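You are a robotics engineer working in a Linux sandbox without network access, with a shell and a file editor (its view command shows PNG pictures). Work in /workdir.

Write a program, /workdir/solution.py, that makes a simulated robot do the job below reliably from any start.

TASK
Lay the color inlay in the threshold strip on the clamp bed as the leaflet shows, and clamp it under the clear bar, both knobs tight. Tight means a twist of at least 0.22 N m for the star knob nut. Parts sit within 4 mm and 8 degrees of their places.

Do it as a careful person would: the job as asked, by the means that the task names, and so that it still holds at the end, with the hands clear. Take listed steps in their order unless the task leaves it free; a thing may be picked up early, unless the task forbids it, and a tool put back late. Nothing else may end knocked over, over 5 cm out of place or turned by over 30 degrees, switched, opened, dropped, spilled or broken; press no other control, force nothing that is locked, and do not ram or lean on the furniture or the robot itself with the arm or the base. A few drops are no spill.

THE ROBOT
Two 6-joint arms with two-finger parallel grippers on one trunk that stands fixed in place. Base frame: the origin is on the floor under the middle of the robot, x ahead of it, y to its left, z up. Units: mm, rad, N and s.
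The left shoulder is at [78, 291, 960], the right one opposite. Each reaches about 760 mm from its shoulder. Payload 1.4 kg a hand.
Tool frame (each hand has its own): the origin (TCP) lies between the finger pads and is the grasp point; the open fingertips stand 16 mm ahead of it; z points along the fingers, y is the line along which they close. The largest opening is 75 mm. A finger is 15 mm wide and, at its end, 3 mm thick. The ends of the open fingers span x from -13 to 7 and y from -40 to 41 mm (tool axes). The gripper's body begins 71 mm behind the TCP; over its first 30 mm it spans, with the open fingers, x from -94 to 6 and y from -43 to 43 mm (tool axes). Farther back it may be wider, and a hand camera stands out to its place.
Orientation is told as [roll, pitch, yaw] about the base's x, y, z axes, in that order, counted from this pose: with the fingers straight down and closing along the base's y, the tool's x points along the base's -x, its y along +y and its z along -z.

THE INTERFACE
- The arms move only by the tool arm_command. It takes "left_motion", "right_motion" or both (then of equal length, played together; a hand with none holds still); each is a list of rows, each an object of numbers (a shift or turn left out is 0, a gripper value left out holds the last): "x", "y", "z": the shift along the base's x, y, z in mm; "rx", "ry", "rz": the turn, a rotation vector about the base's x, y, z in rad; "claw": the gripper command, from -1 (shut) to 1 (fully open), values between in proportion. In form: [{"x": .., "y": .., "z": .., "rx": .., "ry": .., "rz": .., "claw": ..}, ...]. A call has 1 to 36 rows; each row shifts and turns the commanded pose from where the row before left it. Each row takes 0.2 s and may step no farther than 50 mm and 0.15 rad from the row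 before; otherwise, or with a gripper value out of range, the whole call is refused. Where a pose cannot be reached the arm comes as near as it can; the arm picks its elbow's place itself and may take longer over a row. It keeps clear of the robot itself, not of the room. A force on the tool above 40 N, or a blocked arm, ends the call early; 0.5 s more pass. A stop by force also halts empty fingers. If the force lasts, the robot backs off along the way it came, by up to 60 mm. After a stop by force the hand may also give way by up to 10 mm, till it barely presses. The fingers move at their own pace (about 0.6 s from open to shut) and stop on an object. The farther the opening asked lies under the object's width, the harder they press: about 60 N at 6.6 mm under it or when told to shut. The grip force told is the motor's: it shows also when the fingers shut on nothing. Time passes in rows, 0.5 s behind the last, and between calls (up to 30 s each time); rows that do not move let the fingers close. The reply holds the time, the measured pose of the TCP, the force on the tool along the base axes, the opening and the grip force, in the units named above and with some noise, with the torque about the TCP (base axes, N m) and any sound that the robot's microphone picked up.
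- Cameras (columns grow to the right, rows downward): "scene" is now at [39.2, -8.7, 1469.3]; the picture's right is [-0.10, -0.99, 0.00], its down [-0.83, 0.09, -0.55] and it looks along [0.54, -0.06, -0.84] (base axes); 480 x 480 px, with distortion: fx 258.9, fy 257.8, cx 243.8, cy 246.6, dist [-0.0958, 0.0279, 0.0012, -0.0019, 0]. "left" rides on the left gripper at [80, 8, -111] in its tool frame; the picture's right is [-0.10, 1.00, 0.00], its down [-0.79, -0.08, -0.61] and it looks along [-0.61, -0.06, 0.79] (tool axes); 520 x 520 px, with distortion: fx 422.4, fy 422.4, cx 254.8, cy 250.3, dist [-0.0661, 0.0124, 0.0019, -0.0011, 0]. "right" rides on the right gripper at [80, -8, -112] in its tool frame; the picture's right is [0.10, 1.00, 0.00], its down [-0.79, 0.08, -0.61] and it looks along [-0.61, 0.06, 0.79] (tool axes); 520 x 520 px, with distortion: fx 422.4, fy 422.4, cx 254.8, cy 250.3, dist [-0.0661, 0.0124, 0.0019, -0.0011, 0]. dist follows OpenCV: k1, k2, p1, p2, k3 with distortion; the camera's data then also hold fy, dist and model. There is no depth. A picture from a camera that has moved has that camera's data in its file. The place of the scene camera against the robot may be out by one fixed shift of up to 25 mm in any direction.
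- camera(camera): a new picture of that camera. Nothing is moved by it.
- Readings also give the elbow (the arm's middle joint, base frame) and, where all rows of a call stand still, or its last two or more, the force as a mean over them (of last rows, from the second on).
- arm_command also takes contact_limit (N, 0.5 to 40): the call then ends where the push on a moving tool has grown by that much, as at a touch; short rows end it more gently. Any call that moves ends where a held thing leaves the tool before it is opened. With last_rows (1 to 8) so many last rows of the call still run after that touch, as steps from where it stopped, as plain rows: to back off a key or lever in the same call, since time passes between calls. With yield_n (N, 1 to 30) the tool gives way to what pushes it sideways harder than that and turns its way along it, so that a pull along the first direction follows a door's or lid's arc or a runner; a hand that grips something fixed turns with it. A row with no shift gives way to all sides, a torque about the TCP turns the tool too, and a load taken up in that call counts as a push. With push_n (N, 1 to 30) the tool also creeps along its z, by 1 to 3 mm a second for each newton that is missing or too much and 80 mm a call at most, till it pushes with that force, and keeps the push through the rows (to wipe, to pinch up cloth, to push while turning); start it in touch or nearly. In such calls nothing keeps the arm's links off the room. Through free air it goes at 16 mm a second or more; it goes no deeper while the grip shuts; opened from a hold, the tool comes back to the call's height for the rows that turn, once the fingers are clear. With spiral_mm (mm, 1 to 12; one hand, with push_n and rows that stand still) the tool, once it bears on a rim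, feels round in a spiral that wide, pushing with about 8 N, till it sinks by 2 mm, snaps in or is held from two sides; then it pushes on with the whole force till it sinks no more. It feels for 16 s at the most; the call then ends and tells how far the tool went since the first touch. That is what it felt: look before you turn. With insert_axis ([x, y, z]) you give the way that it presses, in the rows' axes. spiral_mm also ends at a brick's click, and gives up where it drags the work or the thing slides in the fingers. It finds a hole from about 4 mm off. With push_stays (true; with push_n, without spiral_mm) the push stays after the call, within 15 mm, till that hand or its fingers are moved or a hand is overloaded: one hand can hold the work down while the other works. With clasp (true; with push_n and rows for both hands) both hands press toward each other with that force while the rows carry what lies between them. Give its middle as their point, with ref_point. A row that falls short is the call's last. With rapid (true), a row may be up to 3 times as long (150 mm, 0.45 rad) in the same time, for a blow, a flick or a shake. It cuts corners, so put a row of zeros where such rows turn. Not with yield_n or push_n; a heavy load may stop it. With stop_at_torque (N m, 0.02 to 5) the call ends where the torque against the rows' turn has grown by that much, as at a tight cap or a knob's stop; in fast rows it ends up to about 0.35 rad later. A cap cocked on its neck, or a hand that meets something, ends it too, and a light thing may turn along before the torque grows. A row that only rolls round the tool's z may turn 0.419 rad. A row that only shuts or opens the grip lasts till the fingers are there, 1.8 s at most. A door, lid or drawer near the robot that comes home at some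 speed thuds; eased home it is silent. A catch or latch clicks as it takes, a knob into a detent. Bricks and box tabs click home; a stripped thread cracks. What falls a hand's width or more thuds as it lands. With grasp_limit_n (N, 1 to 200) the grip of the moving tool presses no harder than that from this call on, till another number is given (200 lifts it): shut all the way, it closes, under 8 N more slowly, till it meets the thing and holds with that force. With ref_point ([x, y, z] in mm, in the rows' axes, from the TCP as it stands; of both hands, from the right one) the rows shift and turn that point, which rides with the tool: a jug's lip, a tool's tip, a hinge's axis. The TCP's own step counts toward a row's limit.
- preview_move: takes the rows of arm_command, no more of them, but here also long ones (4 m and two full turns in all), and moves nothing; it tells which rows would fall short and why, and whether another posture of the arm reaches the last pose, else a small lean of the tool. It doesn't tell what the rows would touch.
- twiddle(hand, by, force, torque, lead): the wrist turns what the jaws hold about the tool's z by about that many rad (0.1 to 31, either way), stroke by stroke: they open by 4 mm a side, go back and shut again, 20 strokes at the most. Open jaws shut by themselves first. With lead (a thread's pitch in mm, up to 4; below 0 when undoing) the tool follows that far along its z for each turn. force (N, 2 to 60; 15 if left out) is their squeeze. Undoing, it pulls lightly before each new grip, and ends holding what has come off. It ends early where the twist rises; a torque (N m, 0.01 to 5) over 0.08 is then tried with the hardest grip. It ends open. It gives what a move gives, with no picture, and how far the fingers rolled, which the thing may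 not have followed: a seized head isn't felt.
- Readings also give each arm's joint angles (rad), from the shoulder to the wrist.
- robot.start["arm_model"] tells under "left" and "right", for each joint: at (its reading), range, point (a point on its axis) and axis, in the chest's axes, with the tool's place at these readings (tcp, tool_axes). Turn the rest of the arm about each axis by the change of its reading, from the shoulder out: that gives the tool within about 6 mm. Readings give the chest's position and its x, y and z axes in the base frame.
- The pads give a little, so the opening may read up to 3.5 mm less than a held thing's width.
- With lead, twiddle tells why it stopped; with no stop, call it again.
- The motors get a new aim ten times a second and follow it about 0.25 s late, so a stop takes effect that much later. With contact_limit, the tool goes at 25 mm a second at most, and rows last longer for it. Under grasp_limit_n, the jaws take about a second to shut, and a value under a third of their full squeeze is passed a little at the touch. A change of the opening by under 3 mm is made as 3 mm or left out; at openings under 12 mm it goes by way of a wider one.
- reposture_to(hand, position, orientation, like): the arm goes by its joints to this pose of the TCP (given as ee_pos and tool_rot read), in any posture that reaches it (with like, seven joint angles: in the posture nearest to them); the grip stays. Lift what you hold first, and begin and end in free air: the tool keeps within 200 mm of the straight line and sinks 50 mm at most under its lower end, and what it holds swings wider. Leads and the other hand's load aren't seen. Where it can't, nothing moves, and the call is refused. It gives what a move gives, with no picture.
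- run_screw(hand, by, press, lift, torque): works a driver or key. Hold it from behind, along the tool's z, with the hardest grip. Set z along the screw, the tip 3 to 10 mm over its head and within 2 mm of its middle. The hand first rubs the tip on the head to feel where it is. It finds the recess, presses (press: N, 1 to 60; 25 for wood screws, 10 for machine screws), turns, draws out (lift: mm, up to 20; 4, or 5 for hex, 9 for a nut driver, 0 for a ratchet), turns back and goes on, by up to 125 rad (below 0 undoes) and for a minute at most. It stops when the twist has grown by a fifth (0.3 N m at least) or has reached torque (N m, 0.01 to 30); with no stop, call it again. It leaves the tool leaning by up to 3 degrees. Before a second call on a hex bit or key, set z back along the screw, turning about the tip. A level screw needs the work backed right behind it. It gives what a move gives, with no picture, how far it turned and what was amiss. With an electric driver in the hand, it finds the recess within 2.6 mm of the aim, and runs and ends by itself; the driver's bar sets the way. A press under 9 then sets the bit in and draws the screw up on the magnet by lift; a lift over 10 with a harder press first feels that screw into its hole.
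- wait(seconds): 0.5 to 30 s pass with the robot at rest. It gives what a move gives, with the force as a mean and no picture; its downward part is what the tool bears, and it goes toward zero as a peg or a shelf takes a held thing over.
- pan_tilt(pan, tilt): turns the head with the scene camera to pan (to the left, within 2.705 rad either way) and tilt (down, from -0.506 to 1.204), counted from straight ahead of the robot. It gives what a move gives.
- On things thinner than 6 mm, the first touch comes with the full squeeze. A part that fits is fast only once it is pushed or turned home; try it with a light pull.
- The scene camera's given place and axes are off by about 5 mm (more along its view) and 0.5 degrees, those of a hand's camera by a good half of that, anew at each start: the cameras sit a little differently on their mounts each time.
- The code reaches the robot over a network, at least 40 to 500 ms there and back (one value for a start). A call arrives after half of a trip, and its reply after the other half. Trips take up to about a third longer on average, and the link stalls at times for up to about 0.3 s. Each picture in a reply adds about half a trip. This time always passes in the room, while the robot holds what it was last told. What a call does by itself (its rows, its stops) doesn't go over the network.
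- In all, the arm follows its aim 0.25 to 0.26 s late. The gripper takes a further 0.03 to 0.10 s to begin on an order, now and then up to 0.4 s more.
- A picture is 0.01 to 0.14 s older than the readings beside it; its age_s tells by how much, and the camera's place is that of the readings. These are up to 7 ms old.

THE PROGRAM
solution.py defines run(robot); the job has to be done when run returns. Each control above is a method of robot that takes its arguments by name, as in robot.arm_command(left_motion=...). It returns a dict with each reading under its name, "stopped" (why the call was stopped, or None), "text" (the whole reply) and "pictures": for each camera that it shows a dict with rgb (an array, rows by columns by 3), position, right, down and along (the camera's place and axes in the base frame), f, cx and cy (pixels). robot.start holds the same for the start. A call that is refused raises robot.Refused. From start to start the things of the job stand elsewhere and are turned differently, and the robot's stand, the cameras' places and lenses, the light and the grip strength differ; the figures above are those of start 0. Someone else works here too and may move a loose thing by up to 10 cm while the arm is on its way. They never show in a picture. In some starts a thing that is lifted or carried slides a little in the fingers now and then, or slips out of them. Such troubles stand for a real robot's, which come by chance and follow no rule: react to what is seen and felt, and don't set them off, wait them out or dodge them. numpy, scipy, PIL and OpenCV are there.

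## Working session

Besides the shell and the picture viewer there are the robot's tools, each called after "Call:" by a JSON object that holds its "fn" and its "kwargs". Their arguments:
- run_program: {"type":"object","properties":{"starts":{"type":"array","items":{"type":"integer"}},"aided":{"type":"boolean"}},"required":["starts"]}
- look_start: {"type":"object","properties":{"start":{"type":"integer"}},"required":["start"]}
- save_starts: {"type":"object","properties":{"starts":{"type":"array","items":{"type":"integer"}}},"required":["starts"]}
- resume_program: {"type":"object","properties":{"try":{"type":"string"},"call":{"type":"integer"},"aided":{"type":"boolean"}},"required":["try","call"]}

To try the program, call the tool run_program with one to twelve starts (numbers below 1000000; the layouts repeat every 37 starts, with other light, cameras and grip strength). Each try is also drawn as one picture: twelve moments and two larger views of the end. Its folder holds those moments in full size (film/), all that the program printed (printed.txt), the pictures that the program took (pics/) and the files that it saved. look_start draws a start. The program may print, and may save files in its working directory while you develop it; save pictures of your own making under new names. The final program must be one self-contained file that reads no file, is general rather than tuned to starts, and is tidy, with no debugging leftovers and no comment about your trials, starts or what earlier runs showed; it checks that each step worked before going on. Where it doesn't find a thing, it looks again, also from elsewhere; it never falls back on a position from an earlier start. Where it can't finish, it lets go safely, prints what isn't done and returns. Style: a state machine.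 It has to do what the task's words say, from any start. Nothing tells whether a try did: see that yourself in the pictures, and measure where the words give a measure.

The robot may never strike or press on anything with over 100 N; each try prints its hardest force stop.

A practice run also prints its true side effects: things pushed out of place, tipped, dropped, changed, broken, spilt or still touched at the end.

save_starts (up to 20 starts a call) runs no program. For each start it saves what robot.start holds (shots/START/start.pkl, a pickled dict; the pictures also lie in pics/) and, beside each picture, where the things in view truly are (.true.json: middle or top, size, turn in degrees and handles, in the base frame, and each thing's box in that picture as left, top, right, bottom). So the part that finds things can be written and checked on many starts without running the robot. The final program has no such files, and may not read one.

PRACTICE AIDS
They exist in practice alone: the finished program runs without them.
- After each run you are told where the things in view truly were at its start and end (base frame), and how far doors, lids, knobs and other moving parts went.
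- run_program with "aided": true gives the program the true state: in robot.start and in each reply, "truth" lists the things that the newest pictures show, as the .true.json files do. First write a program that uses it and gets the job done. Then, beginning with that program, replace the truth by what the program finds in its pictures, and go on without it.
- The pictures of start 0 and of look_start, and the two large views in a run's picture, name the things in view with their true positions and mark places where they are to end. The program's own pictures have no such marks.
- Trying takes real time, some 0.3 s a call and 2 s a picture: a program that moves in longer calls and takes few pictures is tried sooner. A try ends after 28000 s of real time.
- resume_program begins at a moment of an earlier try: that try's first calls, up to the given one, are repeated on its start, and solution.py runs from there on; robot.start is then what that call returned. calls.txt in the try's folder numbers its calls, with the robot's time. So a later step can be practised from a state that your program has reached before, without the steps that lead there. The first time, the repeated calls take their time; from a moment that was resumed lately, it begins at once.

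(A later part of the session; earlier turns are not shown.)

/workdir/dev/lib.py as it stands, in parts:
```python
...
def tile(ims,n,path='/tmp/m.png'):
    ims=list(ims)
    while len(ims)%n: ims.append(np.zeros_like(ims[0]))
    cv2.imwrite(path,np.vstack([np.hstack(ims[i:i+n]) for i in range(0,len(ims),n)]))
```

```bash
cd /workdir && cat dev/kin2.py && cat dev/lib.py && cat dev/bedfit.py
```

```text
import numpy as np
from scipy.spatial.transform import Rotation as Rot
R0=np.diag([-1.,1.,-1.])
def Rx(a): c,s=np.cos(a),np.sin(a); return np.array([[1,0,0],[0,c,-s],[0,s,c]])
def Ry(a): c,s=np.cos(a),np.sin(a); return np.array([[c,0,s],[0,1,0],[-s,0,c]])
def Rz(a): c,s=np.cos(a),np.sin(a); return np.array([[c,-s,0],[s,c,0],[0,0,1]])
def att(yaw,lean=0,roll=0): return Rz(yaw)@Rx(roll)@Ry(lean)@R0
LO=np.array([-2.583,-1.536,0.035,-1.536,0.035,-2.059]); HI=np.array([3.019,2.059,3.054,1.536,3.107,2.059])
L1,L2,BEND=264.,np.hypot(245,60),np.arctan2(60,245)
def ik(h,p,R):
    s=1 if h=='right' else -1
    w=np.asarray(p,float)-43.8*R[:,0]-166.3*R[:,2]-[60,-300*s,960]
    a=np.arctan2(w[1],w[0]); Ra=Rz(-a)@R; z=Ra[:,2]
    tip=np.arctan2(-z[0],-z[2]); side=np.arcsin(np.clip(z[1],-1,1))
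    M=Rx(-side)@Ry(-tip)@Ra@R0.T
    roll=np.arctan2(M[1,0],M[0,0])
    r=np.hypot(w[0],w[1])-20+74*np.sin(tip); hgt=w[2]+74*np.cos(tip)
    d=np.hypot(r,hgt)
    c=np.clip((d*d-L1*L1-L2*L2)/(2*L1*L2),-1,1); e=np.arccos(c)
    q2=np.arctan2(r,hgt)-np.arctan2(L2*np.sin(e),L1+L2*c); q4=e+BEND
    q5=tip+np.pi-q2-q4
    return np.array([s*a,q2,q4,q5,np.pi/2-s*side,-s*roll]),L1+L2-d
def ok(h,p,R,m=0.06,dm=6):
    q,d=ik(h,p,R); return d>dm and np.all(q>LO+m) and np.all(q<HI-m)
def fk(h,q):
    s=1 if h=='right' else -1
    tip=q[1]+q[2]+q[3]-np.pi; b=q[1]+q[2]-BEND
    r=20+L1*np.sin(q[1])+L2*np.sin(b)-74*np.sin(tip); z=L1*np.cos(q[1])+L2*np.cos(b)-74*np.cos(tip)
    A=Rz(s*q[0]); R=A@Ry(tip)@Rx(s*(np.pi/2-q[4]))@Rz(-s*q[5])@R0
    return A@[r,0,z]+[60,-300*s,960]+43.8*R[:,0]+166.3*R[:,2],R
def rpy2R(r): return Rot.from_euler('xyz',r).as_matrix()@R0
def rv(R): return Rot.from_matrix(R).as_rotvec()
class A:
    def __init__(s,robot): s.r=robot; s.last=robot.start; s.log=[]
    def pose(s,h): return np.array(s.last[h+'_ee_pos'],float), rpy2R(s.last[h+'_tool_rot'])
    def send(s,h,rows,**kw):
        for i in range(0,len(rows),36): s.last=s.r.arm_command(**{h+'_motion':rows[i:i+36]},**kw)
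        return s.last
    def path(s,h,poses,claw=None,hold=0,**kw):
        p,R=s.pose(h); rows=[]
        for p1,R1 in poses:
            row=dict(zip('x y z rx ry rz'.split(),map(float,np.r_[p1-p,rv(R1@R.T)]))); p,R=p1,R1
            if claw is not None: row['claw']=claw
            rows.append(row)
        return s.send(h,rows+[{'x':0}]*hold,**kw)
    def joint(s,h,p,R,**kw):
        q0=ik(h,*s.pose(h))[0]; q1=ik(h,p,R)[0]
        for n in range(1,100):
            P=[fk(h,q0+(q1-q0)*i/n) for i in range(n+1)]
            if all(np.linalg.norm(a[0]-b[0])<42 and np.linalg.norm(rv(a[1]@b[1].T))<0.135 for a,b in zip(P,P[1:])): break
        return s.path(h,P[1:],**kw)
    def line(s,h,p,R,step=40,**kw):
        p0,Ra=s.pose(h); dr=rv(R@Ra.T); p=np.array(p,float)
        n=int(max(1,np.ceil(np.linalg.norm(p-p0)/step),np.ceil(np.linalg.norm(dr)/0.14)))
        return s.path(h,[(p0+(p-p0)*i/n,Rot.from_rotvec(dr*i/n).as_matrix()@Ra) for i in range(1,n+1)],**kw)
    def shot(s,h):
        r=s.r.camera(camera=h); s.log.append(dict(h=h,pic=r['pictures'][h],rd={k:v for k,v in s.last.items() if k not in('pictures','text')},keys=list(r))); return r
import glob,pickle,json,sys,time
for _f in sorted(glob.glob('/workdir/src/*.py')): exec(compile(open(_f).read(),_f,'exec'))
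np.set_printoptions(precision=2,suppress=True,linewidth=170)
def loadpic(path):
    p=json.load(open(path+'.json')); p['rgb']=cv2.imread(path+'.png')[:,:,::-1].copy(); return p
def canvas(view,s=1): return cv2.resize(view.image[:,:,::-1].clip(0,255).astype(np.uint8),None,fx=s,fy=s,interpolation=cv2.INTER_CUBIC)
def dots(im,px,s=1,col=(0,255,0),r=0):
    for u,v in px:
        if abs(u)<2000 and abs(v)<2000: cv2.circle(im,(int(round((u+.5)*s-.5)),int(round((v+.5)*s-.5))),r,col,-1)
def tile(ims,n,path='/tmp/m.png'):
    ims=list(ims)
    while len(ims)%n: ims.append(np.zeros_like(ims[0]))
    cv2.imwrite(path,np.vstack([np.hstack(ims[i:i+n]) for i in range(0,len(ims),n)]))
exec(open('/workdir/dev/lib.py').read())
sys.path.insert(0,'/workdir/dev'); import kin2
def mount0(h):
    s=1 if h=='right' else -1
    return pose([80,-8*s,-111.8],Rotation.from_matrix(np.array([[0.098*s,0.995,0],[-0.787,0.077*s,-0.612],[-0.609,0.060*s,0.791]]).T).as_matrix())
V=np.array([[5.64,3.22,13.17],[5.84,7.55,-11.96],[6.13,24.87,-53.99],[-7.49,-0.52,12.38],[-51.3,2.24,-35.8],[4.22,0.21,16.97],[4.92,2.03,18.02]])
MX={(3,'left'):[2.31,-1.52,-2.26,0,0,0],(3,'right'):[1.89,1.43,-0.23,0,0,0],(4,'left'):[.35,.8,-1.76,0,0,0],(4,'right'):[4.65,2.64,-5.93,0,0,0]}
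def mask(v,mount,w):
    m=np.zeros_like(v.free)
    for side in(-1,1):
        P=(np.r_[V[[5,6,0,1,2]],[[6,32,-70],[-60,2,-60]],V[[4,3]]]+[0,w/2,0])*[1,side,1]
        cv2.fillPoly(m,[np.int32(v.pixels(apply(inverse(mount),P)))],1)
    m[375:]=1; v.free=1-cv2.dilate(m,np.ones((13,13),np.uint8))
def redness(c): return np.log((c[...,0]+4)/(c[...,1]+4))
def sig(x): return 1/(1+np.exp(-np.clip(x,-30,30)))
G=dict(h=18.,r=1.5,pu=96.,pv=33.,pe=137.,su=152.,pr=4.,pt=2.,p1=4.,p2=8.,sr=4.,st=61.,sc=3.,L=344.,W=96.)
def solids(g):
    r=g['r']; S=[Solid(box(g['L']-2*r,g['W']-2*r,r,g['h']-r),4,r)]
    for c in [(i*g['pu'],j*g['pv']) for i in(-1,1) for j in(-1,1)]+[(g['pe'],0),(-g['pe'],0)]:
        S.append(Solid(lathe([(g['pr'],g['h']),(g['pr'],g['h']+g['p1']),(g['pt'],g['h']+g['p2'])],c),1.5))
    for i in(-1,1): S.append(Solid(lathe([(g['sr'],g['h']),(g['sr'],g['st']-1.5),(g['sc'],g['st'])],(i*g['su'],0)),2))
    return S
def track(v,Tb,S,reaches,th):
    T0=v.T.copy()
    for reach in reaches:
        eye=apply(inverse(Tb),v.T[:3,3]); Ms=[]
        for k,s in enumerate(S if reach<5 else S[:1]):
            P,D,O,_=edge_points(s,eye)
            g=np.ones(len(P),bool)
            for j,o in enumerate(S):
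                if j!=k: g&=~o.hides(eye,P+0.3*UP*(j==0),0.0 if j==0 else 1.5)
            like=(lambda i,o: sig((redness(i)-th)*15)*sig((redness(i)-redness(o)-0.12)*20)) if k==0 else None
            pts,l,sc=find_edges(v,Tb,P[g],D[g],O[g],reach,like)
            g=sc>8; Ms.append((k,pts[g],l[g]))
        P=np.vstack([m[1] for m in Ms]); l=np.vstack([m[2] for m in Ms])
        for it in range(6):
            # camera pose as unknown: move the world about the camera
            M=inverse(v.T)@Tb; e,J=edge_errors(M,P,l)
            Rw=v.T[:3,:3]; d=Tb[:3,3]-v.T[:3,3]
            Jw=np.c_[J[:,:3]@Rw.T,J[:,3:]@Rw.T]; Jc=-np.c_[Jw[:,:3],Jw[:,3:]+np.cross(d,Jw[:,:3])]
            w=1/(1+(e/max(.5,reach/4))**2)/max(1,reach/2)**2
            Pr=np.diag(1/np.array([15,15,15,.08,.08,.08])**2); H=Jc.T@(Jc*w[:,None])
            v.T=nudged(v.T,-np.linalg.solve(H+Pr,Jc.T@(w*e)+Pr@offset(v.T,T0)))
    return Ms,e,H
if __name__=='__main__':
  out=[];ims=[]
  S=solids(G)
  for s,bp in ((3,(517,-20)),(4,(417,-70))):
    L=pickle.load(open(f'/workdir/runs/006_start{s}/log.pkl','rb')); Tb=pose([*bp,752],rot_z(-np.pi/2))
    for i in list(range(1,23))+list(range(28,50)):
        h=L[i]['h']; v=View(L[i]['pic']); mt=nudged(mount0(h),np.array(MX[s,h])); mask(v,mt,75)
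        tool=v.told@inverse(mount0(h)); v.T=tool@mt
        Ms,e,H=track(v,Tb,S,(45,30,20,10,5,3,2,2),0.4)
        tt=v.T@inverse(mt); x=offset(tt,tool); q0=kin2.ik(h,tool[:3,3],tool[:3,:3])[0]; q1=kin2.ik(h,tt[:3,3],tt[:3,:3])[0]
        sd=np.sqrt(np.diag(np.linalg.inv(H+1e-6*np.eye(6))))
        if s==3: print(s,i,len(e),'%.2f'%np.median(abs(e)),x[:3],np.degrees(x[3:]),'dq',np.degrees(q1-q0),'sd %.1f'%sd[:3].max())
        out.append(dict(s=s,h=h,i=i,tool=tool,T=v.T,H=H,Ms=Ms,Tb=Tb,mt=mt))
        if s==3 and i in(3,4,7,13,20,21):
            im=canvas(v,1)
            eye=apply(inverse(Tb),v.T[:3,3])
            for so in S: dots(im,v.project(apply(Tb,edge_points(so,eye)[0])),1)
            ims.append(im[:380][::-1,::-1])
  tile(ims,3); pickle.dump(out,open('/tmp/bed.pkl','wb'))
```

```bash
cd /workdir && cat dev/armfit.py && cat dev/fingerfit.py && cat solution.py | tail -80
```

```text
exec(open('/workdir/dev/lib.py').read())
sys.path.insert(0,'/workdir/dev'); import kin2
from kin2 import L1,L2,BEND
D=pickle.load(open('/tmp/bed2.pkl','rb'))
def torques(h,q):
    s=1 if h=='right' else -1
    tip=q[1]+q[2]+q[3]-np.pi; b=q[1]+q[2]-BEND
    r2=0; r4=L1*np.sin(q[1]); r5=r4+L2*np.sin(b); rw=r5-74*np.sin(tip)
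    Ra=rot_y(tip)@rot_x(s*(np.pi/2-q[4])); R=Ra@rot_z(-s*q[5])@FINGERS_DOWN
    g=R@np.array([20,0,60.]); rg=rw+g[0]
    m=[(1.4,r4/2),(1.2,(r4+r5)/2),(.5,(r5+rw)/2),(.9,rg)]
    t2=sum(a*(r-r2) for a,r in m); t4=sum(a*(r-r4) for a,r in m[1:]); t5=sum(a*(r-r5) for a,r in m[2:])
    G=np.cross(g,[0,0,-.9])
    return np.array([0,t2,t4,t5,G@(-s*Ra[:,0]),G@(s*R[:,2])])/102
for s in(3,4):
  for h in('right','left'):
    d=[x for x in D if x['s']==s and x['h']==h]
    Q=[kin2.ik(h,x['tool'][:3,3],x['tool'][:3,:3])[0] for x in d]; TQ=np.array([torques(h,q) for q in Q])
    prev=[Q[0]]+Q[:-1]; SG=np.sign(np.array(Q)-np.array(prev))
    W=[np.linalg.cholesky(np.linalg.inv(np.linalg.inv(x['H']+1e-4*np.eye(6))*1+np.diag([.3,.3,.3,.002,.002,.002])**2)).T for x in d]
    def pred(p,i):
        q=Q[i]+p[:6]+p[6:12]*TQ[i]+p[12:18]*SG[i]+p[30:36]*np.tanh(TQ[i]/.05)
        a,R=kin2.fk(h,q); T=nudged(pose(a,R)@d[i]['mt'],np.zeros(6))@pose(p[24:27],rot_exp(p[27:30]))
        B=pose([60,0,900]); return nudged(B,p[18:24])@inverse(B)@T
    base=np.r_[[.03]*6,[1e-7]*12,[1e-3]*3,[1e-7]*3,[.5]*3,[.003]*3,[1e-7]*6]
    for name,ch in [('offs',{}),('+sag',{6:.003,7:.003,8:.005,9:.02,10:.02,11:.02}),('+lash',{i:.005 for i in range(12,18)}),('+glash',{i:.005 for i in range(30,36)}),('+base',{18:2,19:2,20:2,21:.005,22:.005,23:.005})]:
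        for k,v in ch.items(): base[k]=v
        f=lambda z: np.r_[np.concatenate([W[i]@offset(pred(z*base,i),d[i]['T']) for i in range(len(d))]),z]
        r=least_squares(f,np.zeros(36),loss='soft_l1',diff_step=None); p=r.x*base
        E=np.array([offset(pred(p,i)@inverse(d[i]['mt']),d[i]['T']@inverse(d[i]['mt'])) for i in range(len(d))])
        print(s,h,name,'cost %.0f'%r.cost,'med',np.median(abs(E[:,:3]),0),np.degrees(np.median(abs(E[:,3:]),0)))
    print('   off',np.degrees(p[:6]),'sag',np.degrees(p[6:12]),'lash',np.degrees(p[12:18]),'gl',np.degrees(p[30:36]),'base',p[18:21],np.degrees(p[21:24]))
print(TQ.min(0),TQ.max(0))
exec(open('/workdir/dev/lib.py').read())
def mount0(h):
    s=1 if h=='right' else -1
    return pose([80,-8*s,-111.8],Rotation.from_matrix(np.array([[0.098*s,0.995,0],[-0.787,0.077*s,-0.612],[-0.609,0.060*s,0.791]]).T).as_matrix())
# polylines of the finger at +y, y from the inner face: outer tip,kink,base ; inner tip, base ; tip end
V0=np.array([[6.1,2.6,14],[6.4,7.2,-12.7],[6.7,24.4,-54.5],[-7.9,-0.5,11.3],[-45,0,-40],[5,0.3,16],[5,2,16]],float)
SEG=[(0,1,12,1),(1,2,12,1),(3,4,12,-1),(5,6,2,0)]
def model(V,w,side):
    P=[];D=[];O=[]
    for a,b,n,o in SEG:
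        for t in np.linspace(0.15,0.85,n) if o else (0.4,0.6):
            P.append(V[a]+(V[b]-V[a])*t); D.append(unit(V[b]-V[a])); O.append([0,o,0] if o else [0,0,1])
    f=np.array([1,side,1.]); return (np.array(P)+[0,w/2,0])*f,np.array(D)*f,np.array(O)*f
data=[]
for s in range(20):
    st=pickle.load(open(f'/workdir/shots/{s}/start.pkl','rb'))
    for h in('left','right'): data.append(((s,h),h,75.,st['pictures'][h]))
for s in (3,4):
    L=pickle.load(open(f'/workdir/runs/006_start{s}/log.pkl','rb'))
    for i in [5,9,13,23,24,25,26,32,36,40,50,51,52,53]: h=L[i]['h']; data.append(((s,h),h,L[i]['rd'][h+'_grip_width'],L[i]['pic']))
keys=sorted({d[0] for d in data}); X=np.zeros((len(keys),6)); V=V0.copy()
dark=lambda i,o: np.clip((o.sum(-1)-i.sum(-1))/150,0,1)*(i.max(-1)<110)
for reach in (16,10,5,3):
    M=[]
    for k,h,w,p in data:
        v=View(p,nudged(mount0(h),X[keys.index(k)]))
        for side in (-1,1):
            P,D,O=model(V,w,side); 
            pts,l,sc=find_edges(v,np.eye(4),P,D,O,reach,dark)
            idx=np.array([np.argmin(np.linalg.norm(P-q,axis=1)) for q in pts]); g=sc>15
            if w<20: g&=(idx<24)|(idx>35)
            M.append((keys.index(k),h,w,side,idx[g],l[g]))
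    def f(x):
        Vv=x[:21].reshape(7,3); Xx=x[21:].reshape(-1,6); r=[]; Ms=[inverse(nudged(mount0(k[1]),xx)) for k,xx in zip(keys,Xx)]; c={}
        for k,h,w,side,idx,l in M:
            if (w,side) not in c: c[w,side]=model(Vv,w,side)[0]
            q=apply(Ms[k],c[w,side][idx]); r.append((l*q).sum(1)/q[:,2]/0.4)
        return np.r_[np.concatenate(r),(Vv-V0).ravel()/4,(Xx/[1.8,1.8,1.8,.004,.004,.004]).ravel()]
    x=np.r_[V.ravel(),X.ravel()]
    for it in range(3):
        r=f(x); J=np.array([(f(x+1e-4*e)-r)/1e-4 for e in np.eye(len(x))]).T
        w=1/(1+(r/reach)**2); w[-len(x):]=1
        x=x-np.linalg.solve(J.T@(J*w[:,None]),J.T@(w*r))
    V=x[:21].reshape(7,3); X=x[21:].reshape(-1,6)
    print(reach,np.median(abs(r))*.4,len(r))
print(V); print(X.mean(0),X[:,:3].std(0),np.degrees(X[:,3:].std(0)))
for k in [(3,'left'),(3,'right'),(4,'left'),(4,'right')]: print(k,X[keys.index(k)])
ims=[]
for k,h,w,p in [data[i] for i in (0,1,44,45,46,53)]:
    v=View(p,nudged(mount0(h),X[keys.index(k)])); im=canvas(v,1)
    for side in(-1,1): dots(im,v.project(model(V,w,side)[0]),1,r=1)
    ims.append(im[170:420])
tile(ims,3)
    d=np.hypot(r,hgt)
    c=np.clip((d*d-L1*L1-L2*L2)/(2*L1*L2),-1,1); e=np.arccos(c)
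    q2=np.arctan2(r,hgt)-np.arctan2(L2*np.sin(e),L1+L2*c); q4=e+BEND
    q5=tip+np.pi-q2-q4
    return np.array([s*a,q2,q4,q5,np.pi/2-s*side,-s*roll]),L1+L2-d
def ok(h,p,R,m=0.06,dm=6):
    q,d=ik(h,p,R); return d>dm and np.all(q>LO+m) and np.all(q<HI-m)
def fk(h,q):
    s=1 if h=='right' else -1
    tip=q[1]+q[2]+q[3]-np.pi; b=q[1]+q[2]-BEND
    r=20+L1*np.sin(q[1])+L2*np.sin(b)-74*np.sin(tip); z=L1*np.cos(q[1])+L2*np.cos(b)-74*np.cos(tip)
    A=Rz(s*q[0]); R=A@Ry(tip)@Rx(s*(np.pi/2-q[4]))@Rz(-s*q[5])@R0
    return A@[r,0,z]+[60,-300*s,960]+43.8*R[:,0]+166.3*R[:,2],R
def rpy2R(r): return Rot.from_euler('xyz',r).as_matrix()@R0
def rv(R): return Rot.from_matrix(R).as_rotvec()
class A:
    def __init__(s,robot): s.r=robot; s.last=robot.start; s.log=[]
    def pose(s,h): return np.array(s.last[h+'_ee_pos'],float), rpy2R(s.last[h+'_tool_rot'])
    def send(s,h,rows,**kw):
        for i in range(0,len(rows),36): s.last=s.r.arm_command(**{h+'_motion':rows[i:i+36]},**kw)
        return s.last
    def path(s,h,poses,claw=None,hold=0,**kw):
        p,R=s.pose(h); rows=[]
        for p1,R1 in poses:
            row=dict(zip('x y z rx ry rz'.split(),map(float,np.r_[p1-p,rv(R1@R.T)]))); p,R=p1,R1
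            if claw is not None: row['claw']=claw
            rows.append(row)
        return s.send(h,rows+[{'x':0}]*hold,**kw)
    def joint(s,h,p,R,**kw):
        q0=ik(h,*s.pose(h))[0]; q1=ik(h,p,R)[0]
        for n in range(1,100):
            P=[fk(h,q0+(q1-q0)*i/n) for i in range(n+1)]
            if all(np.linalg.norm(a[0]-b[0])<42 and np.linalg.norm(rv(a[1]@b[1].T))<0.135 for a,b in zip(P,P[1:])): break
        return s.path(h,P[1:],**kw)
    def line(s,h,p,R,step=40,**kw):
        p0,Ra=s.pose(h); dr=rv(R@Ra.T); p=np.array(p,float)
        n=int(max(1,np.ceil(np.linalg.norm(p-p0)/step),np.ceil(np.linalg.norm(dr)/0.14)))
        return s.path(h,[(p0+(p-p0)*i/n,Rot.from_rotvec(dr*i/n).as_matrix()@Ra) for i in range(1,n+1)],**kw)
    def shot(s,h):
        r=s.r.camera(camera=h); s.log.append(dict(h=h,pic=r['pictures'][h],rd={k:v for k,v in s.last.items() if k not in('pictures','text')},keys=list(r))); return r
def run(robot):
    a=A(robot); rs=np.random.RandomState(1); f=open('dbg.txt','w'); h='right'
    np.set_printoptions(precision=1,suppress=True,linewidth=200)
    def P(*x): print(*x,file=f)
    def st(tag,ref): P(tag,a.pose(h)[0]-ref,'F',a.last[h+'_wrist_force'],a.last['stopped'],a.last['t'])
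    R=att(-1.57,0.2); base=np.array([480,-130,860.])
    a.joint(h,base,R,claw=-1)
    for k in range(3):
        a.line(h,base+rs.uniform(-15,15,3),R); ref=a.pose(h)[0]; o=[]
        for j in range(4): a.last=robot.wait(seconds=0.5); o.append(a.pose(h)[0]-ref)
        P('drift',*o)
    for step in (8,3,1):
        E=[];E0=[]
        for k in range(6):
            t=base+rs.uniform(-4,4,3)
            a.line(h,t+[0,0,12],R); a.line(h,t+[0,0,12],R); E0.append(a.pose(h)[0]-t-[0,0,12])
            a.line(h,t,R,step=step); E.append(a.pose(h)[0]-t)
        P('descent',step,*E); P('   before',*E0)
    for gain in (1,0.5):
      for k in range(3):
        t=base+rs.uniform(-4,4,3); o=[]
        for j in range(7):
            p=a.pose(h)[0]; d=(t-p)*(gain if j else 1); n=4
            a.send(h,[dict(zip('xyz',map(float,d/n)))]*n); o.append(a.pose(h)[0]-t)
        P('slowcorr',gain,*o)
    # contact with the board
    base=np.array([440,-260,800.]); R=att(0,0); a.joint(h,base+[0,0,60],R); a.line(h,base,R); a.line(h,base,R)
    for k in range(16):
        a.send(h,[{'z':-1.5}]*2); st('down',base)
    a.send(h,[{'x':0}]*3); st('zero',base)
    a.last=robot.wait(seconds=2); st('wait',base)
    for k in range(4): a.send(h,[{'z':1.5}]*2); st('up',base)
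    a.line(h,base,R); st('back',base)
    for depth in (42,50):
        a.line(h,base+[0,0,-depth],R,step=3); st('deep',base); a.send(h,[{'x':0}]*3); st('zero',base); a.line(h,base,R); st('back',base)
    for lim in (3,6,10):
        a.line(h,base+[0,0,-50],R,step=3,contact_limit=lim); st('cl%d'%lim,base); a.line(h,base,R)
    a.line(h,base+[0,0,-25],R); a.send(h,[{'x':0}]*5,push_n=6); st('push',base); P(a.last['text'][-300:]); a.send(h,[{'x':0}]*3); st('zero',base)
    a.line(h,base+[0,0,50],R)
    f.close()
```

View /workdir/start0/pics/000_scene.png

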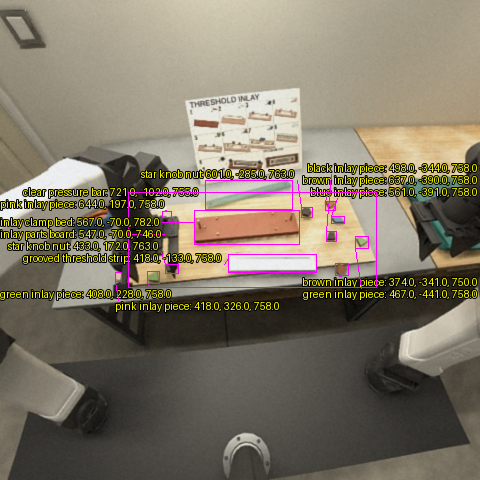

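```bash
cd /workdir && cat shots/3/pics/000_scene.true.json | head -c 3500; echo; ls runs runs/004_start4 runs/004_start4/pics | head -120; cat runs/007_start3/dbg.txt
```

```text
{"time_s": 0.0, "things": [{"name": "grooved threshold strip", "centre": [412.0, 17.0, 758.0], "size": [264.0, 56.0, 13.0], "yaw": -84.0, "tilt": 0, "foot_top_z": [752.0, 765.0], "box": [191, 264, 280, 289]}, {"name": "blue inlay piece", "centre": [410.0, 364.0, 758.0], "size": [36.0, 30.0, 13.0], "yaw": 11.0, "tilt": 0, "foot_top_z": [752.0, 765.0], "box": [117, 271, 128, 281]}, {"name": "blue inlay piece", "centre": [355.0, -270.0, 758.0], "size": [36.0, 30.0, 13.0], "yaw": 155.0, "tilt": 0, "foot_top_z": [752.0, 765.0], "box": [326, 287, 339, 302]}, {"name": "brown inlay piece", "centre": [663.0, -234.0, 754.0], "size": [36.0, 30.0, 13.0], "yaw": 70.0, "tilt": 37, "foot_top_z": [740.0, 768.0], "box": [303, 211, 312, 218]}, {"name": "brown inlay piece", "centre": [521.0, -328.0, 758.0], "size": [36.0, 30.0, 13.0], "yaw": 164.0, "tilt": 0, "foot_top_z": [752.0, 765.0], "box": [335, 241, 346, 251]}, {"name": "green inlay piece", "centre": [603.0, -234.0, 758.0], "size": [36.0, 30.0, 13.0], "yaw": -179.0, "tilt": 0, "foot_top_z": [752.0, 765.0], "box": [304, 222, 315, 232]}, {"name": "green inlay piece", "centre": [518.0, 287.0, 758.0], "size": [36.0, 30.0, 13.0], "yaw": -10.0, "tilt": 0, "foot_top_z": [752.0, 765.0], "box": [147, 240, 160, 251]}, {"name": "pink inlay piece", "centre": [360.0, 221.0, 758.0], "size": [36.0, 30.0, 13.0], "yaw": -121.0, "tilt": 0, "foot_top_z": [752.0, 765.0], "box": [157, 285, 173, 297]}, {"name": "pink inlay piece", "centre": [593.0, 329.0, 758.0], "size": [36.0, 30.0, 13.0], "yaw": -125.0, "tilt": 0, "foot_top_z": [752.0, 765.0], "box": [139, 224, 154, 233]}, {"name":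 "black inlay piece", "centre": [483.0, 369.0, 758.0], "size": [30.0, 30.0, 13.0], "yaw": -24.0, "tilt": 0, "foot_top_z": [752.0, 765.0], "box": [122, 249, 134, 261]}, {"name": "black inlay piece", "centre": [453.0, -382.0, 758.0], "size": [30.0, 30.0, 13.0], "yaw": 48.0, "tilt": 0, "foot_top_z": [752.0, 765.0], "box": [355, 259, 368, 270]}, {"name": "clear pressure bar", "centre": [617.0, -20.0, 758.0], "size": [336.0, 34.0, 12.0], "yaw": -90.0, "tilt": 0, "foot_top_z": [752.0, 764.0], "box": [198, 219, 296, 229]}, {"name": "star knob nut", "centre": [447.0, 211.0, 763.0], "size": [39.0, 35.0, 23.0], "yaw": 169.0, "tilt": 0, "foot_top_z": [752.0, 775.0], "box": [166, 257, 179, 270]}, {"name": "star knob nut", "centre": [587.0, -305.0, 763.0], "size": [39.0, 35.0, 23.0], "yaw": -172.0, "tilt": 0, "foot_top_z": [752.0, 775.0], "box": [326, 224, 337, 235]}]}
runs:
002_start1
003_start3
004_start4
005_start3
005_start4
005_start8
006_start3
006_start4
007_start3

runs/004_start4:
calls.txt
film
film.png
pics
printed.txt
solution.py

runs/004_start4/pics:
000_left.json
000_left.png
000_right.json
000_right.png
000_scene.json
000_scene.png
002_right.json
002_right.png
004_right.json
004_right.png
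007_right.json
007_right.png
009_right.json
009_right.png
011_right.json
011_right.png
013_right.json
013_right.png
016_right.json
016_right.png
018_right.json
018_right.png
020_right.json
020_right.png
024_right.json
024_right.png
026_right.json
026_right.png
028_right.json
028_right.png
032_right.json
032_right.png
034_right.json
034_right.png
037_right.json
037_right.png
040_right.json
040_right.png
042_right.json
042_right.png
drift [-1.1  0.9 -0.9] [-1.1  0.9 -0.9] [-1.2  0.9 -1. ] [-1.2  0.9 -1. ]
drift [ 0.6 -0.4  1.3] [ 0.5 -0.4  1.3] [ 0.5 -0.5  1.3] [ 0.5 -0.5  1.4]
drift [-0.1 -0.1 -0.4] [-0.2  0.  -0.4] [-0.2  0.  -0.4] [-0.2  0.  -0.3]
descent 8 [-1.3 -1.   0.2] [-0.   1.3  5.2] [-0.3 -0.2  2.1] [ 1.2 -0.6  6.6] [ 1.2 -0.7  2.1] [-0.7  0.6  3.7]
   before [1.4 1.7 2.4] [ 0.5 -0.7 -0.6] [ 0.2 -0.3  0.4] [-0.9  1.2 -0.3] [-1.   0.5 -0.5] [-0.6  0.  -1.2]
descent 3 [ 0.1 -1.4  5.6] [ 0.1 -0.8  1.4] [-0.7  0.1  1.4] [0.2 0.7 2.7] [1.3 0.8 6.4] [ 1.6 -0.3  5. ]
   before [0.3 0.3 1.2] [ 0.1 -0.5  0.2] [1.4 0.5 0.4] [0.6 0.8 0.2] [1.2 0.6 2. ] [-0. -0. -2.]
descent 1 [ 0.3 -0.1  5. ] [ 0.3 -1.   3.6] [0.4 0.7 1. ] [-1.9  0.8  3.7] [1.  1.  5.4] [2.2 0.6 7.3]
   before [0.4 0.7 0.4] [-0.6  1.5 -2.2] [ 0.5 -0.8  0.4] [1.1 0.4 2. ] [-0.7 -0.2 -1.4] [-0.7  0.2 -2.2]
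slowcorr 1 [0.1 0.2 0.6] [ 0.4 -0.1  0.5] [-0.5 -0.3 -1.2] [-0.3 -0.7 -1.3] [-0.4  0.  -1.2] [0.7 0.1 0.3] [0.7 0.  0.4]
slowcorr 1 [-1.1 -1.8 -1.2] [0.2 0.3 1. ] [0.7 0.6 0.6] [0.8 0.3 0.5] [-0.8 -0.1 -1.2] [-1.   0.1 -1.2] [-0.4 -0.2 -0.1]
slowcorr 1 [ 1.7 -0.2  3.9] [ 0.3 -0.1 -0.5] [ 0.3 -0.1 -0.5] [-1.  -0.3 -1.9] [-0.5  0.4 -0.7] [-0.4  0.4 -0.5] [-0.1 -0.2 -0.5]
slowcorr 0.5 [ 0.8  0.6 -2.8] [ 0.7  0.1 -0.6] [ 0.7  0.3 -0.8] [-0.4  0.1  0.5] [-0.5  0.1  0.5] [-0.4 -0.1  0.5] [-0.   0.2  1. ]
slowcorr 0.5 [-0.2 -0.5  1.4] [-0.  -0.2  1.4] [0.2 0.1 1.2] [0.6 0.3 0.9] [ 0.5 -0.4 -0.5] [ 0.3  0.1 -0.5] [ 0.4  0.1 -0.5]
slowcorr 0.5 [-1.9  1.7 -0.7] [-0.4  1.   0.8] [-0.2  0.6  1. ] [-0.2  0.5  1. ] [ 0.3 -0.4  0.4] [ 0.3 -0.4  0.4] [-0.1 -0.1 -0.3]
down [ 1.  -0.4 -1. ] F [0.5, -0.2, 0.0] None 166.2
down [ 0.2 -1.1 -4.9] F [1.1, -0.5, 1.3] None 167.4
down [ 0.8 -0.5 -8.5] F [0.3, 0.0, 0.1] None 168.6
down [  0.6  -0.3 -10.4] F [0.1, -0.6, 0.6] None 169.8
down [  0.1  -0.7 -13.3] F [-0.3, 0.3, 0.5] None 170.9
down [  0.4  -1.  -15.8] F [-0.5, -0.1, 0.7] None 172.1
down [  0.7  -0.9 -19.4] F [1.6, -0.7, 0.5] None 173.3
down [  0.8  -0.9 -23.5] F [-0.4, -0.4, 0.9] None 174.5
down [  0.3  -0.9 -26.2] F [0.5, -0.8, 0.2] None 175.6
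down [ -1.5  -1.  -29.9] F [-0.2, -0.4, 0.1] None 176.8
down [  0.1  -1.6 -32.2] F [2.9, 2.1, 0.8] None 178.0
down [  0.   -1.1 -32.4] F [-0.1, -0.2, 2.5] None 179.2
down [ -0.1  -0.7 -32.8] F [-0.1, -0.2, 4.4] None 180.3
down [ -0.1  -0.7 -33. ] F [-2.8, 0.5, 4.4] None 181.5
down [ -0.1  -1.  -33.3] F [-3.5, 0.3, 5.7] None 182.7
down [ -0.1  -1.  -33.3] F [-2.7, 0.5, 7.7] None 183.9
zero [ -0.1  -1.  -33.2] F [-2.8, 0.0, 7.7] None 185.3
wait [ -0.1  -1.  -33.2] F [-2.3, 0.3, 7.6] None 188.0
up [ -0.1  -0.9 -33. ] F [-2.2, 0.4, 5.0] None 189.2
up [ -0.1  -1.  -32.9] F [-0.2, 0.0, 5.1] None 190.4
up [ -0.1  -0.7 -32.7] F [-0.4, -0.3, 2.6] None 191.6
up [ -0.1  -0.8 -32.5] F [0.2, -0.2, 1.2] None 192.7
back [ -2.7  -1.3 -10.6] F [0.2, 0.0, -2.6] None 193.7
deep [  1.9  -0.6 -32.3] F [1.5, 0.2, 3.7] None 196.7
zero [  1.8  -0.6 -32.4] F [1.5, -0.3, 3.4] None 198.1
back [-3.6 -1.5 -8.3] F [1.9, 0.7, -0.5] None 199.0
deep [  4.    1.4 -32.9] F [3.5, 0.8, 6.9] None 202.6
zero [  3.8   1.4 -33. ] F [-0.5, 0.1, 6.6] None 204.0
back [ -2.    0.4 -19.2] F [1.7, -0.5, -1.8] None 205.0
cl3 [  0.8   0.1 -26.6] F [1.3, -0.6, 0.3] stopped in row 7 (right hand): the force on the tool changed by as much as was asked; the commanded pose now lies on the row's line, as far along as the tool got 207.1
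cl6 [  0.4   0.5 -32.3] F [1.0, 0.5, 1.6] stopped in row 17 (right hand): the force on the tool changed by as much as was asked; the commanded pose now lies on the row's line, as far along as the tool got 212.3
cl10 [  3.1   0.1 -33. ] F [1.0, 0.2, 6.3] None 217.0
push [  4.   -0.5 -32.3] F [-0.2, -0.4, 2.9] None 220.8
.9
right_joint angles: [0.093, 0.819, 0.0, 1.545, 0.77, 1.571, 0.093]
right_elbow: [271.9, -279.9, 1139.9]
right joints allow a turn about the tool's z of: [1.92, -2.269]
chest position: [0.2, -0.1, 960.0]
chest axes: [[1.0, 0.0, 0.0], [0.0, 1.0, 0.0], [0.0, 0.0, 1.0]]
head pan, tilt: [0.009, 0.974]
zero [  3.9  -0.2 -32.3] F [-0.5, 0.2, 1.6] None 222.1
```

```bash
cd /workdir && cat > /tmp/a.py <<'E'
exec(open('/workdir/dev/lib.py').read())
ims=[cv2.imread(f'runs/004_start4/pics/{i:03d}_right.png')[:390][::-1,::-1] for i in (32,34,37,40,42,20)]
tile(ims,3)
E
python3 /tmp/a.py; cat runs/004_start4/printed.txt | head -30; cat shots/4/pics/000_scene.true.json
```

```text
right go [ 500 -200  950] [ 0.  -0.6  0. ] err [-3.1 -0.4 -0.5] [0.09 0.29 0.18] t 2.2 None [-3.1, -1.4, -2.3] []
[]
right go [ 620 -190  850] [ 0.  -0.6  0. ] err [2.5 0.9 2.6] [-0.14 -0.23 -0.27] t 3.9 None [-6.9, -1.4, -0.2] []
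[('inlay leaflet', [784.0, -108.0, 873.0], [420.0, 193.0, 265.0], -96.0, 0)]
right go [ 640 -190  820] [ 0.   -0.55  0.  ] err [1.2 0.  0.5] [ 0.1  -0.17 -0.05] t 5.3 None [-7.6, -2.6, -0.2] []
[('inlay leaflet', [784.0, -108.0, 873.0], [420.0, 193.0, 265.0], -96.0, 0)]
right go [ 640 -140  820] [ 0.   -0.55  0.  ] err [-0.8 -0.2  0.3] [ 0.34 -0.29  0.44] t 6.6 None [-3.0, -1.6, -1.5] []
[('inlay leaflet', [784.0, -108.0, 873.0], [420.0, 193.0, 265.0], -96.0, 0)]
right go [640 -70 830] [ 0.  -0.6  0.1] err [ 0.4 -8.  -1.7] [-0.2   0.15 -1.16] t 7.9 None [-3.5, -0.9, 1.7] []
[('inlay leaflet', [784.0, -108.0, 873.0], [420.0, 193.0, 265.0], -96.0, 0)]
right go [ 660 -170  900] [ 0.  -0.7  0. ] err [-2.3 -1.6 -7.1] [-0.27  0.8   0.07] t 9.5 None [7.9, 2.6, 0.2] []
[('inlay leaflet', [784.0, -108.0, 873.0], [420.0, 193.0, 265.0], -96.0, 0)]
right go [ 450 -220  900] [0 0 0] err [1.2 1.2 1.3] [-0.17 -0.23  0.11] t 11.6 None [-5.0, -0.5, -1.4] []
[]
right go [ 420 -200  850] [0.  0.5 0. ] err [ 14.7 -10.9  26.6] [-1.000e-02 -1.346e+01 -1.100e-01] t 13.1 None [1.1, 0.4, 0.3] []
[]
right go [420 -70 850] [0.  0.2 0. ] err [-1.9  1.2  0.6] [ 0.51 -0.17  0.41] t 14.8 None [-4.9, -3.7, -0.2] []
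[]
right go [ 420 -200  850] [0. 0. 0.] err [ 0.1  2.  -2.7] [ 0.06  0.52 -0.8 ] t 16.4 None [4.4, 0.5, -0.8] []
right go [ 420 -200  850] [0.   0.   1.57] err [-0.2 -1.5 -2.5] [-0.23  0.29  0.11] t 19.4 None [1.0, 0.8, 0.0] []
[]
right go [ 420 -200  850] [0.   0.   1.57] err [ 0.  -0.9  0.2] [0.11 0.11 0.23] t 20.6 None [0.0, 0.1, -0.7] []
[]
right go [ 420 -200  850] [0.   0.   1.57] err [ 0.4 -0.1  0.8] [ 0.11 -0.11  0.23] t 22.5 None [0.1, -0.3, 0.0] []
[]
right go [ 420 -200  850] [0. 0. 0.] err [0.2 1.7 1.5] [-0.29 -0.06  0.11] t 26.6 None [0.0, 0.5, -0.8] []
right go [ 360 -360  800] [0.  0.3 0. ] err [ 1.4  1.5 -0.3] [-0.  -0.8 -0.4] t 28.3 None [0.5, 0.5, 0.4] []
[]
right go [ 440 -360  800] [0.  0.3 0. ] err [ 1.  -2.7  2.6] [-0.27  0.23 -0.03] t 29.6 None [-5.0, 0.5, 0.7] []
[]
{"time_s": 0.0, "things": [{"name": "grooved threshold strip", "centre": [258.0, -49.0, 758.0], "size": [264.0, 56.0, 13.0], "yaw": 96.0, "tilt": 0, "foot_top_z": [752.0, 765.0], "box": [188, 289, 278, 336]}, {"name": "blue inlay piece", "centre": [252.0, 296.0, 758.0], "size": [36.0, 30.0, 13.0], "yaw": 8.0, "tilt": 0, "foot_top_z": [752.0, 765.0], "box": [109, 335, 123, 344]}, {"name": "blue inlay piece", "centre": [358.0, -499.0, 746.0], "size": [36.0, 30.0, 13.0], "yaw": -15.0, "tilt": 0, "foot_top_z": [740.0, 753.0], "box": [347, 251, 358, 262]}, {"name": "brown inlay piece", "centre": [425.0, -305.0, 758.0], "size": [36.0, 30.0, 13.0], "yaw": 155.0, "tilt": 0, "foot_top_z": [752.0, 765.0], "box": [290, 244, 300, 254]}, {"name": "brown inlay piece", "centre": [503.0, -394.0, 758.0], "size": [36.0, 30.0, 13.0], "yaw": 75.0, "tilt": 0, "foot_top_z": [752.0, 765.0], "box": [305, 224, 314, 232]}, {"name": "green inlay piece", "centre": [263.0, -491.0, 750.0], "size": [36.0, 30.0, 13.0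], "yaw": 44.0, "tilt": 24, "foot_top_z": [735.0, 765.0], "box": [358, 275, 368, 287]}, {"name": "green inlay piece", "centre": [442.0, 234.0, 758.0], "size": [36.0, 30.0, 13.0], "yaw": -112.0, "tilt": 0, "foot_top_z": [752.0, 765.0], "box": [133, 272, 144, 282]}, {"name": "pink inlay piece", "centre": [466.0, 305.0, 758.0], "size": [36.0, 30.0, 13.0], "yaw": 112.0, "tilt": 0, "foot_top_z": [752.0, 765.0], "box": [111, 270, 120, 282]}, {"name": "pink inlay piece", "centre": [327.0, 169.0, 758.0], "size": [36.0, 30.0, 13.0], "yaw": -36.0, "tilt": 0, "foot_top_z": [752.0, 765.0], "box": [153, 299, 165, 314]}, {"name": "black inlay piece", "centre": [386.0, 326.0, 758.0], "size": [30.0, 30.0, 13.0], "yaw": -52.0, "tilt": 0, "foot_top_z": [752.0, 765.0], "box": [104, 292, 115, 306]}, {"name": "black inlay piece", "centre": [322.0, -363.0, 758.0], "size": [30.0, 30.0, 13.0], "yaw": 138.0, "tilt": 0, "foot_top_z": [752.0, 765.0], "box": [316, 265, 327, 278]}, {"name": "clear pressure bar", "centre": [578.0, 71.0, 755.0], "size": [336.0, 34.0, 12.0], "yaw": 72.0, "tilt": 7, "foot_top_z": [740.0, 769.0], "box": [138, 230, 229, 242]}, {"name": "star knob nut", "centre": [412.0, 173.0, 763.0], "size": [39.0, 35.0, 23.0], "yaw": -76.0, "tilt": 0, "foot_top_z": [752.0, 775.0], "box": [148, 274, 162, 287]}, {"name": "star knob nut", "centre": [413.0, -391.0, 763.0], "size": [39.0, 35.0, 23.0], "yaw": -113.0, "tilt": 0, "foot_top_z": [752.0, 775.0], "box": [314, 241, 326, 251]}, {"name": "inlay clamp bed", "centre": [417.0, -70.0, 782.0], "size": [344.0, 96.0, 61.0], "yaw": -90.0, "tilt": 0, "foot_top_z": [752.0, 813.0], "box": [176, 242, 284, 290]}, {"name": "inlay parts board", "centre": [397.0, -70.0, 746.0], "size": [800.0, 310.0, 12.0], "yaw": -90.0, "tilt": 0, "foot_top_z": [740.0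, 752.0], "box": [104, 217, 360, 347]}]}
```

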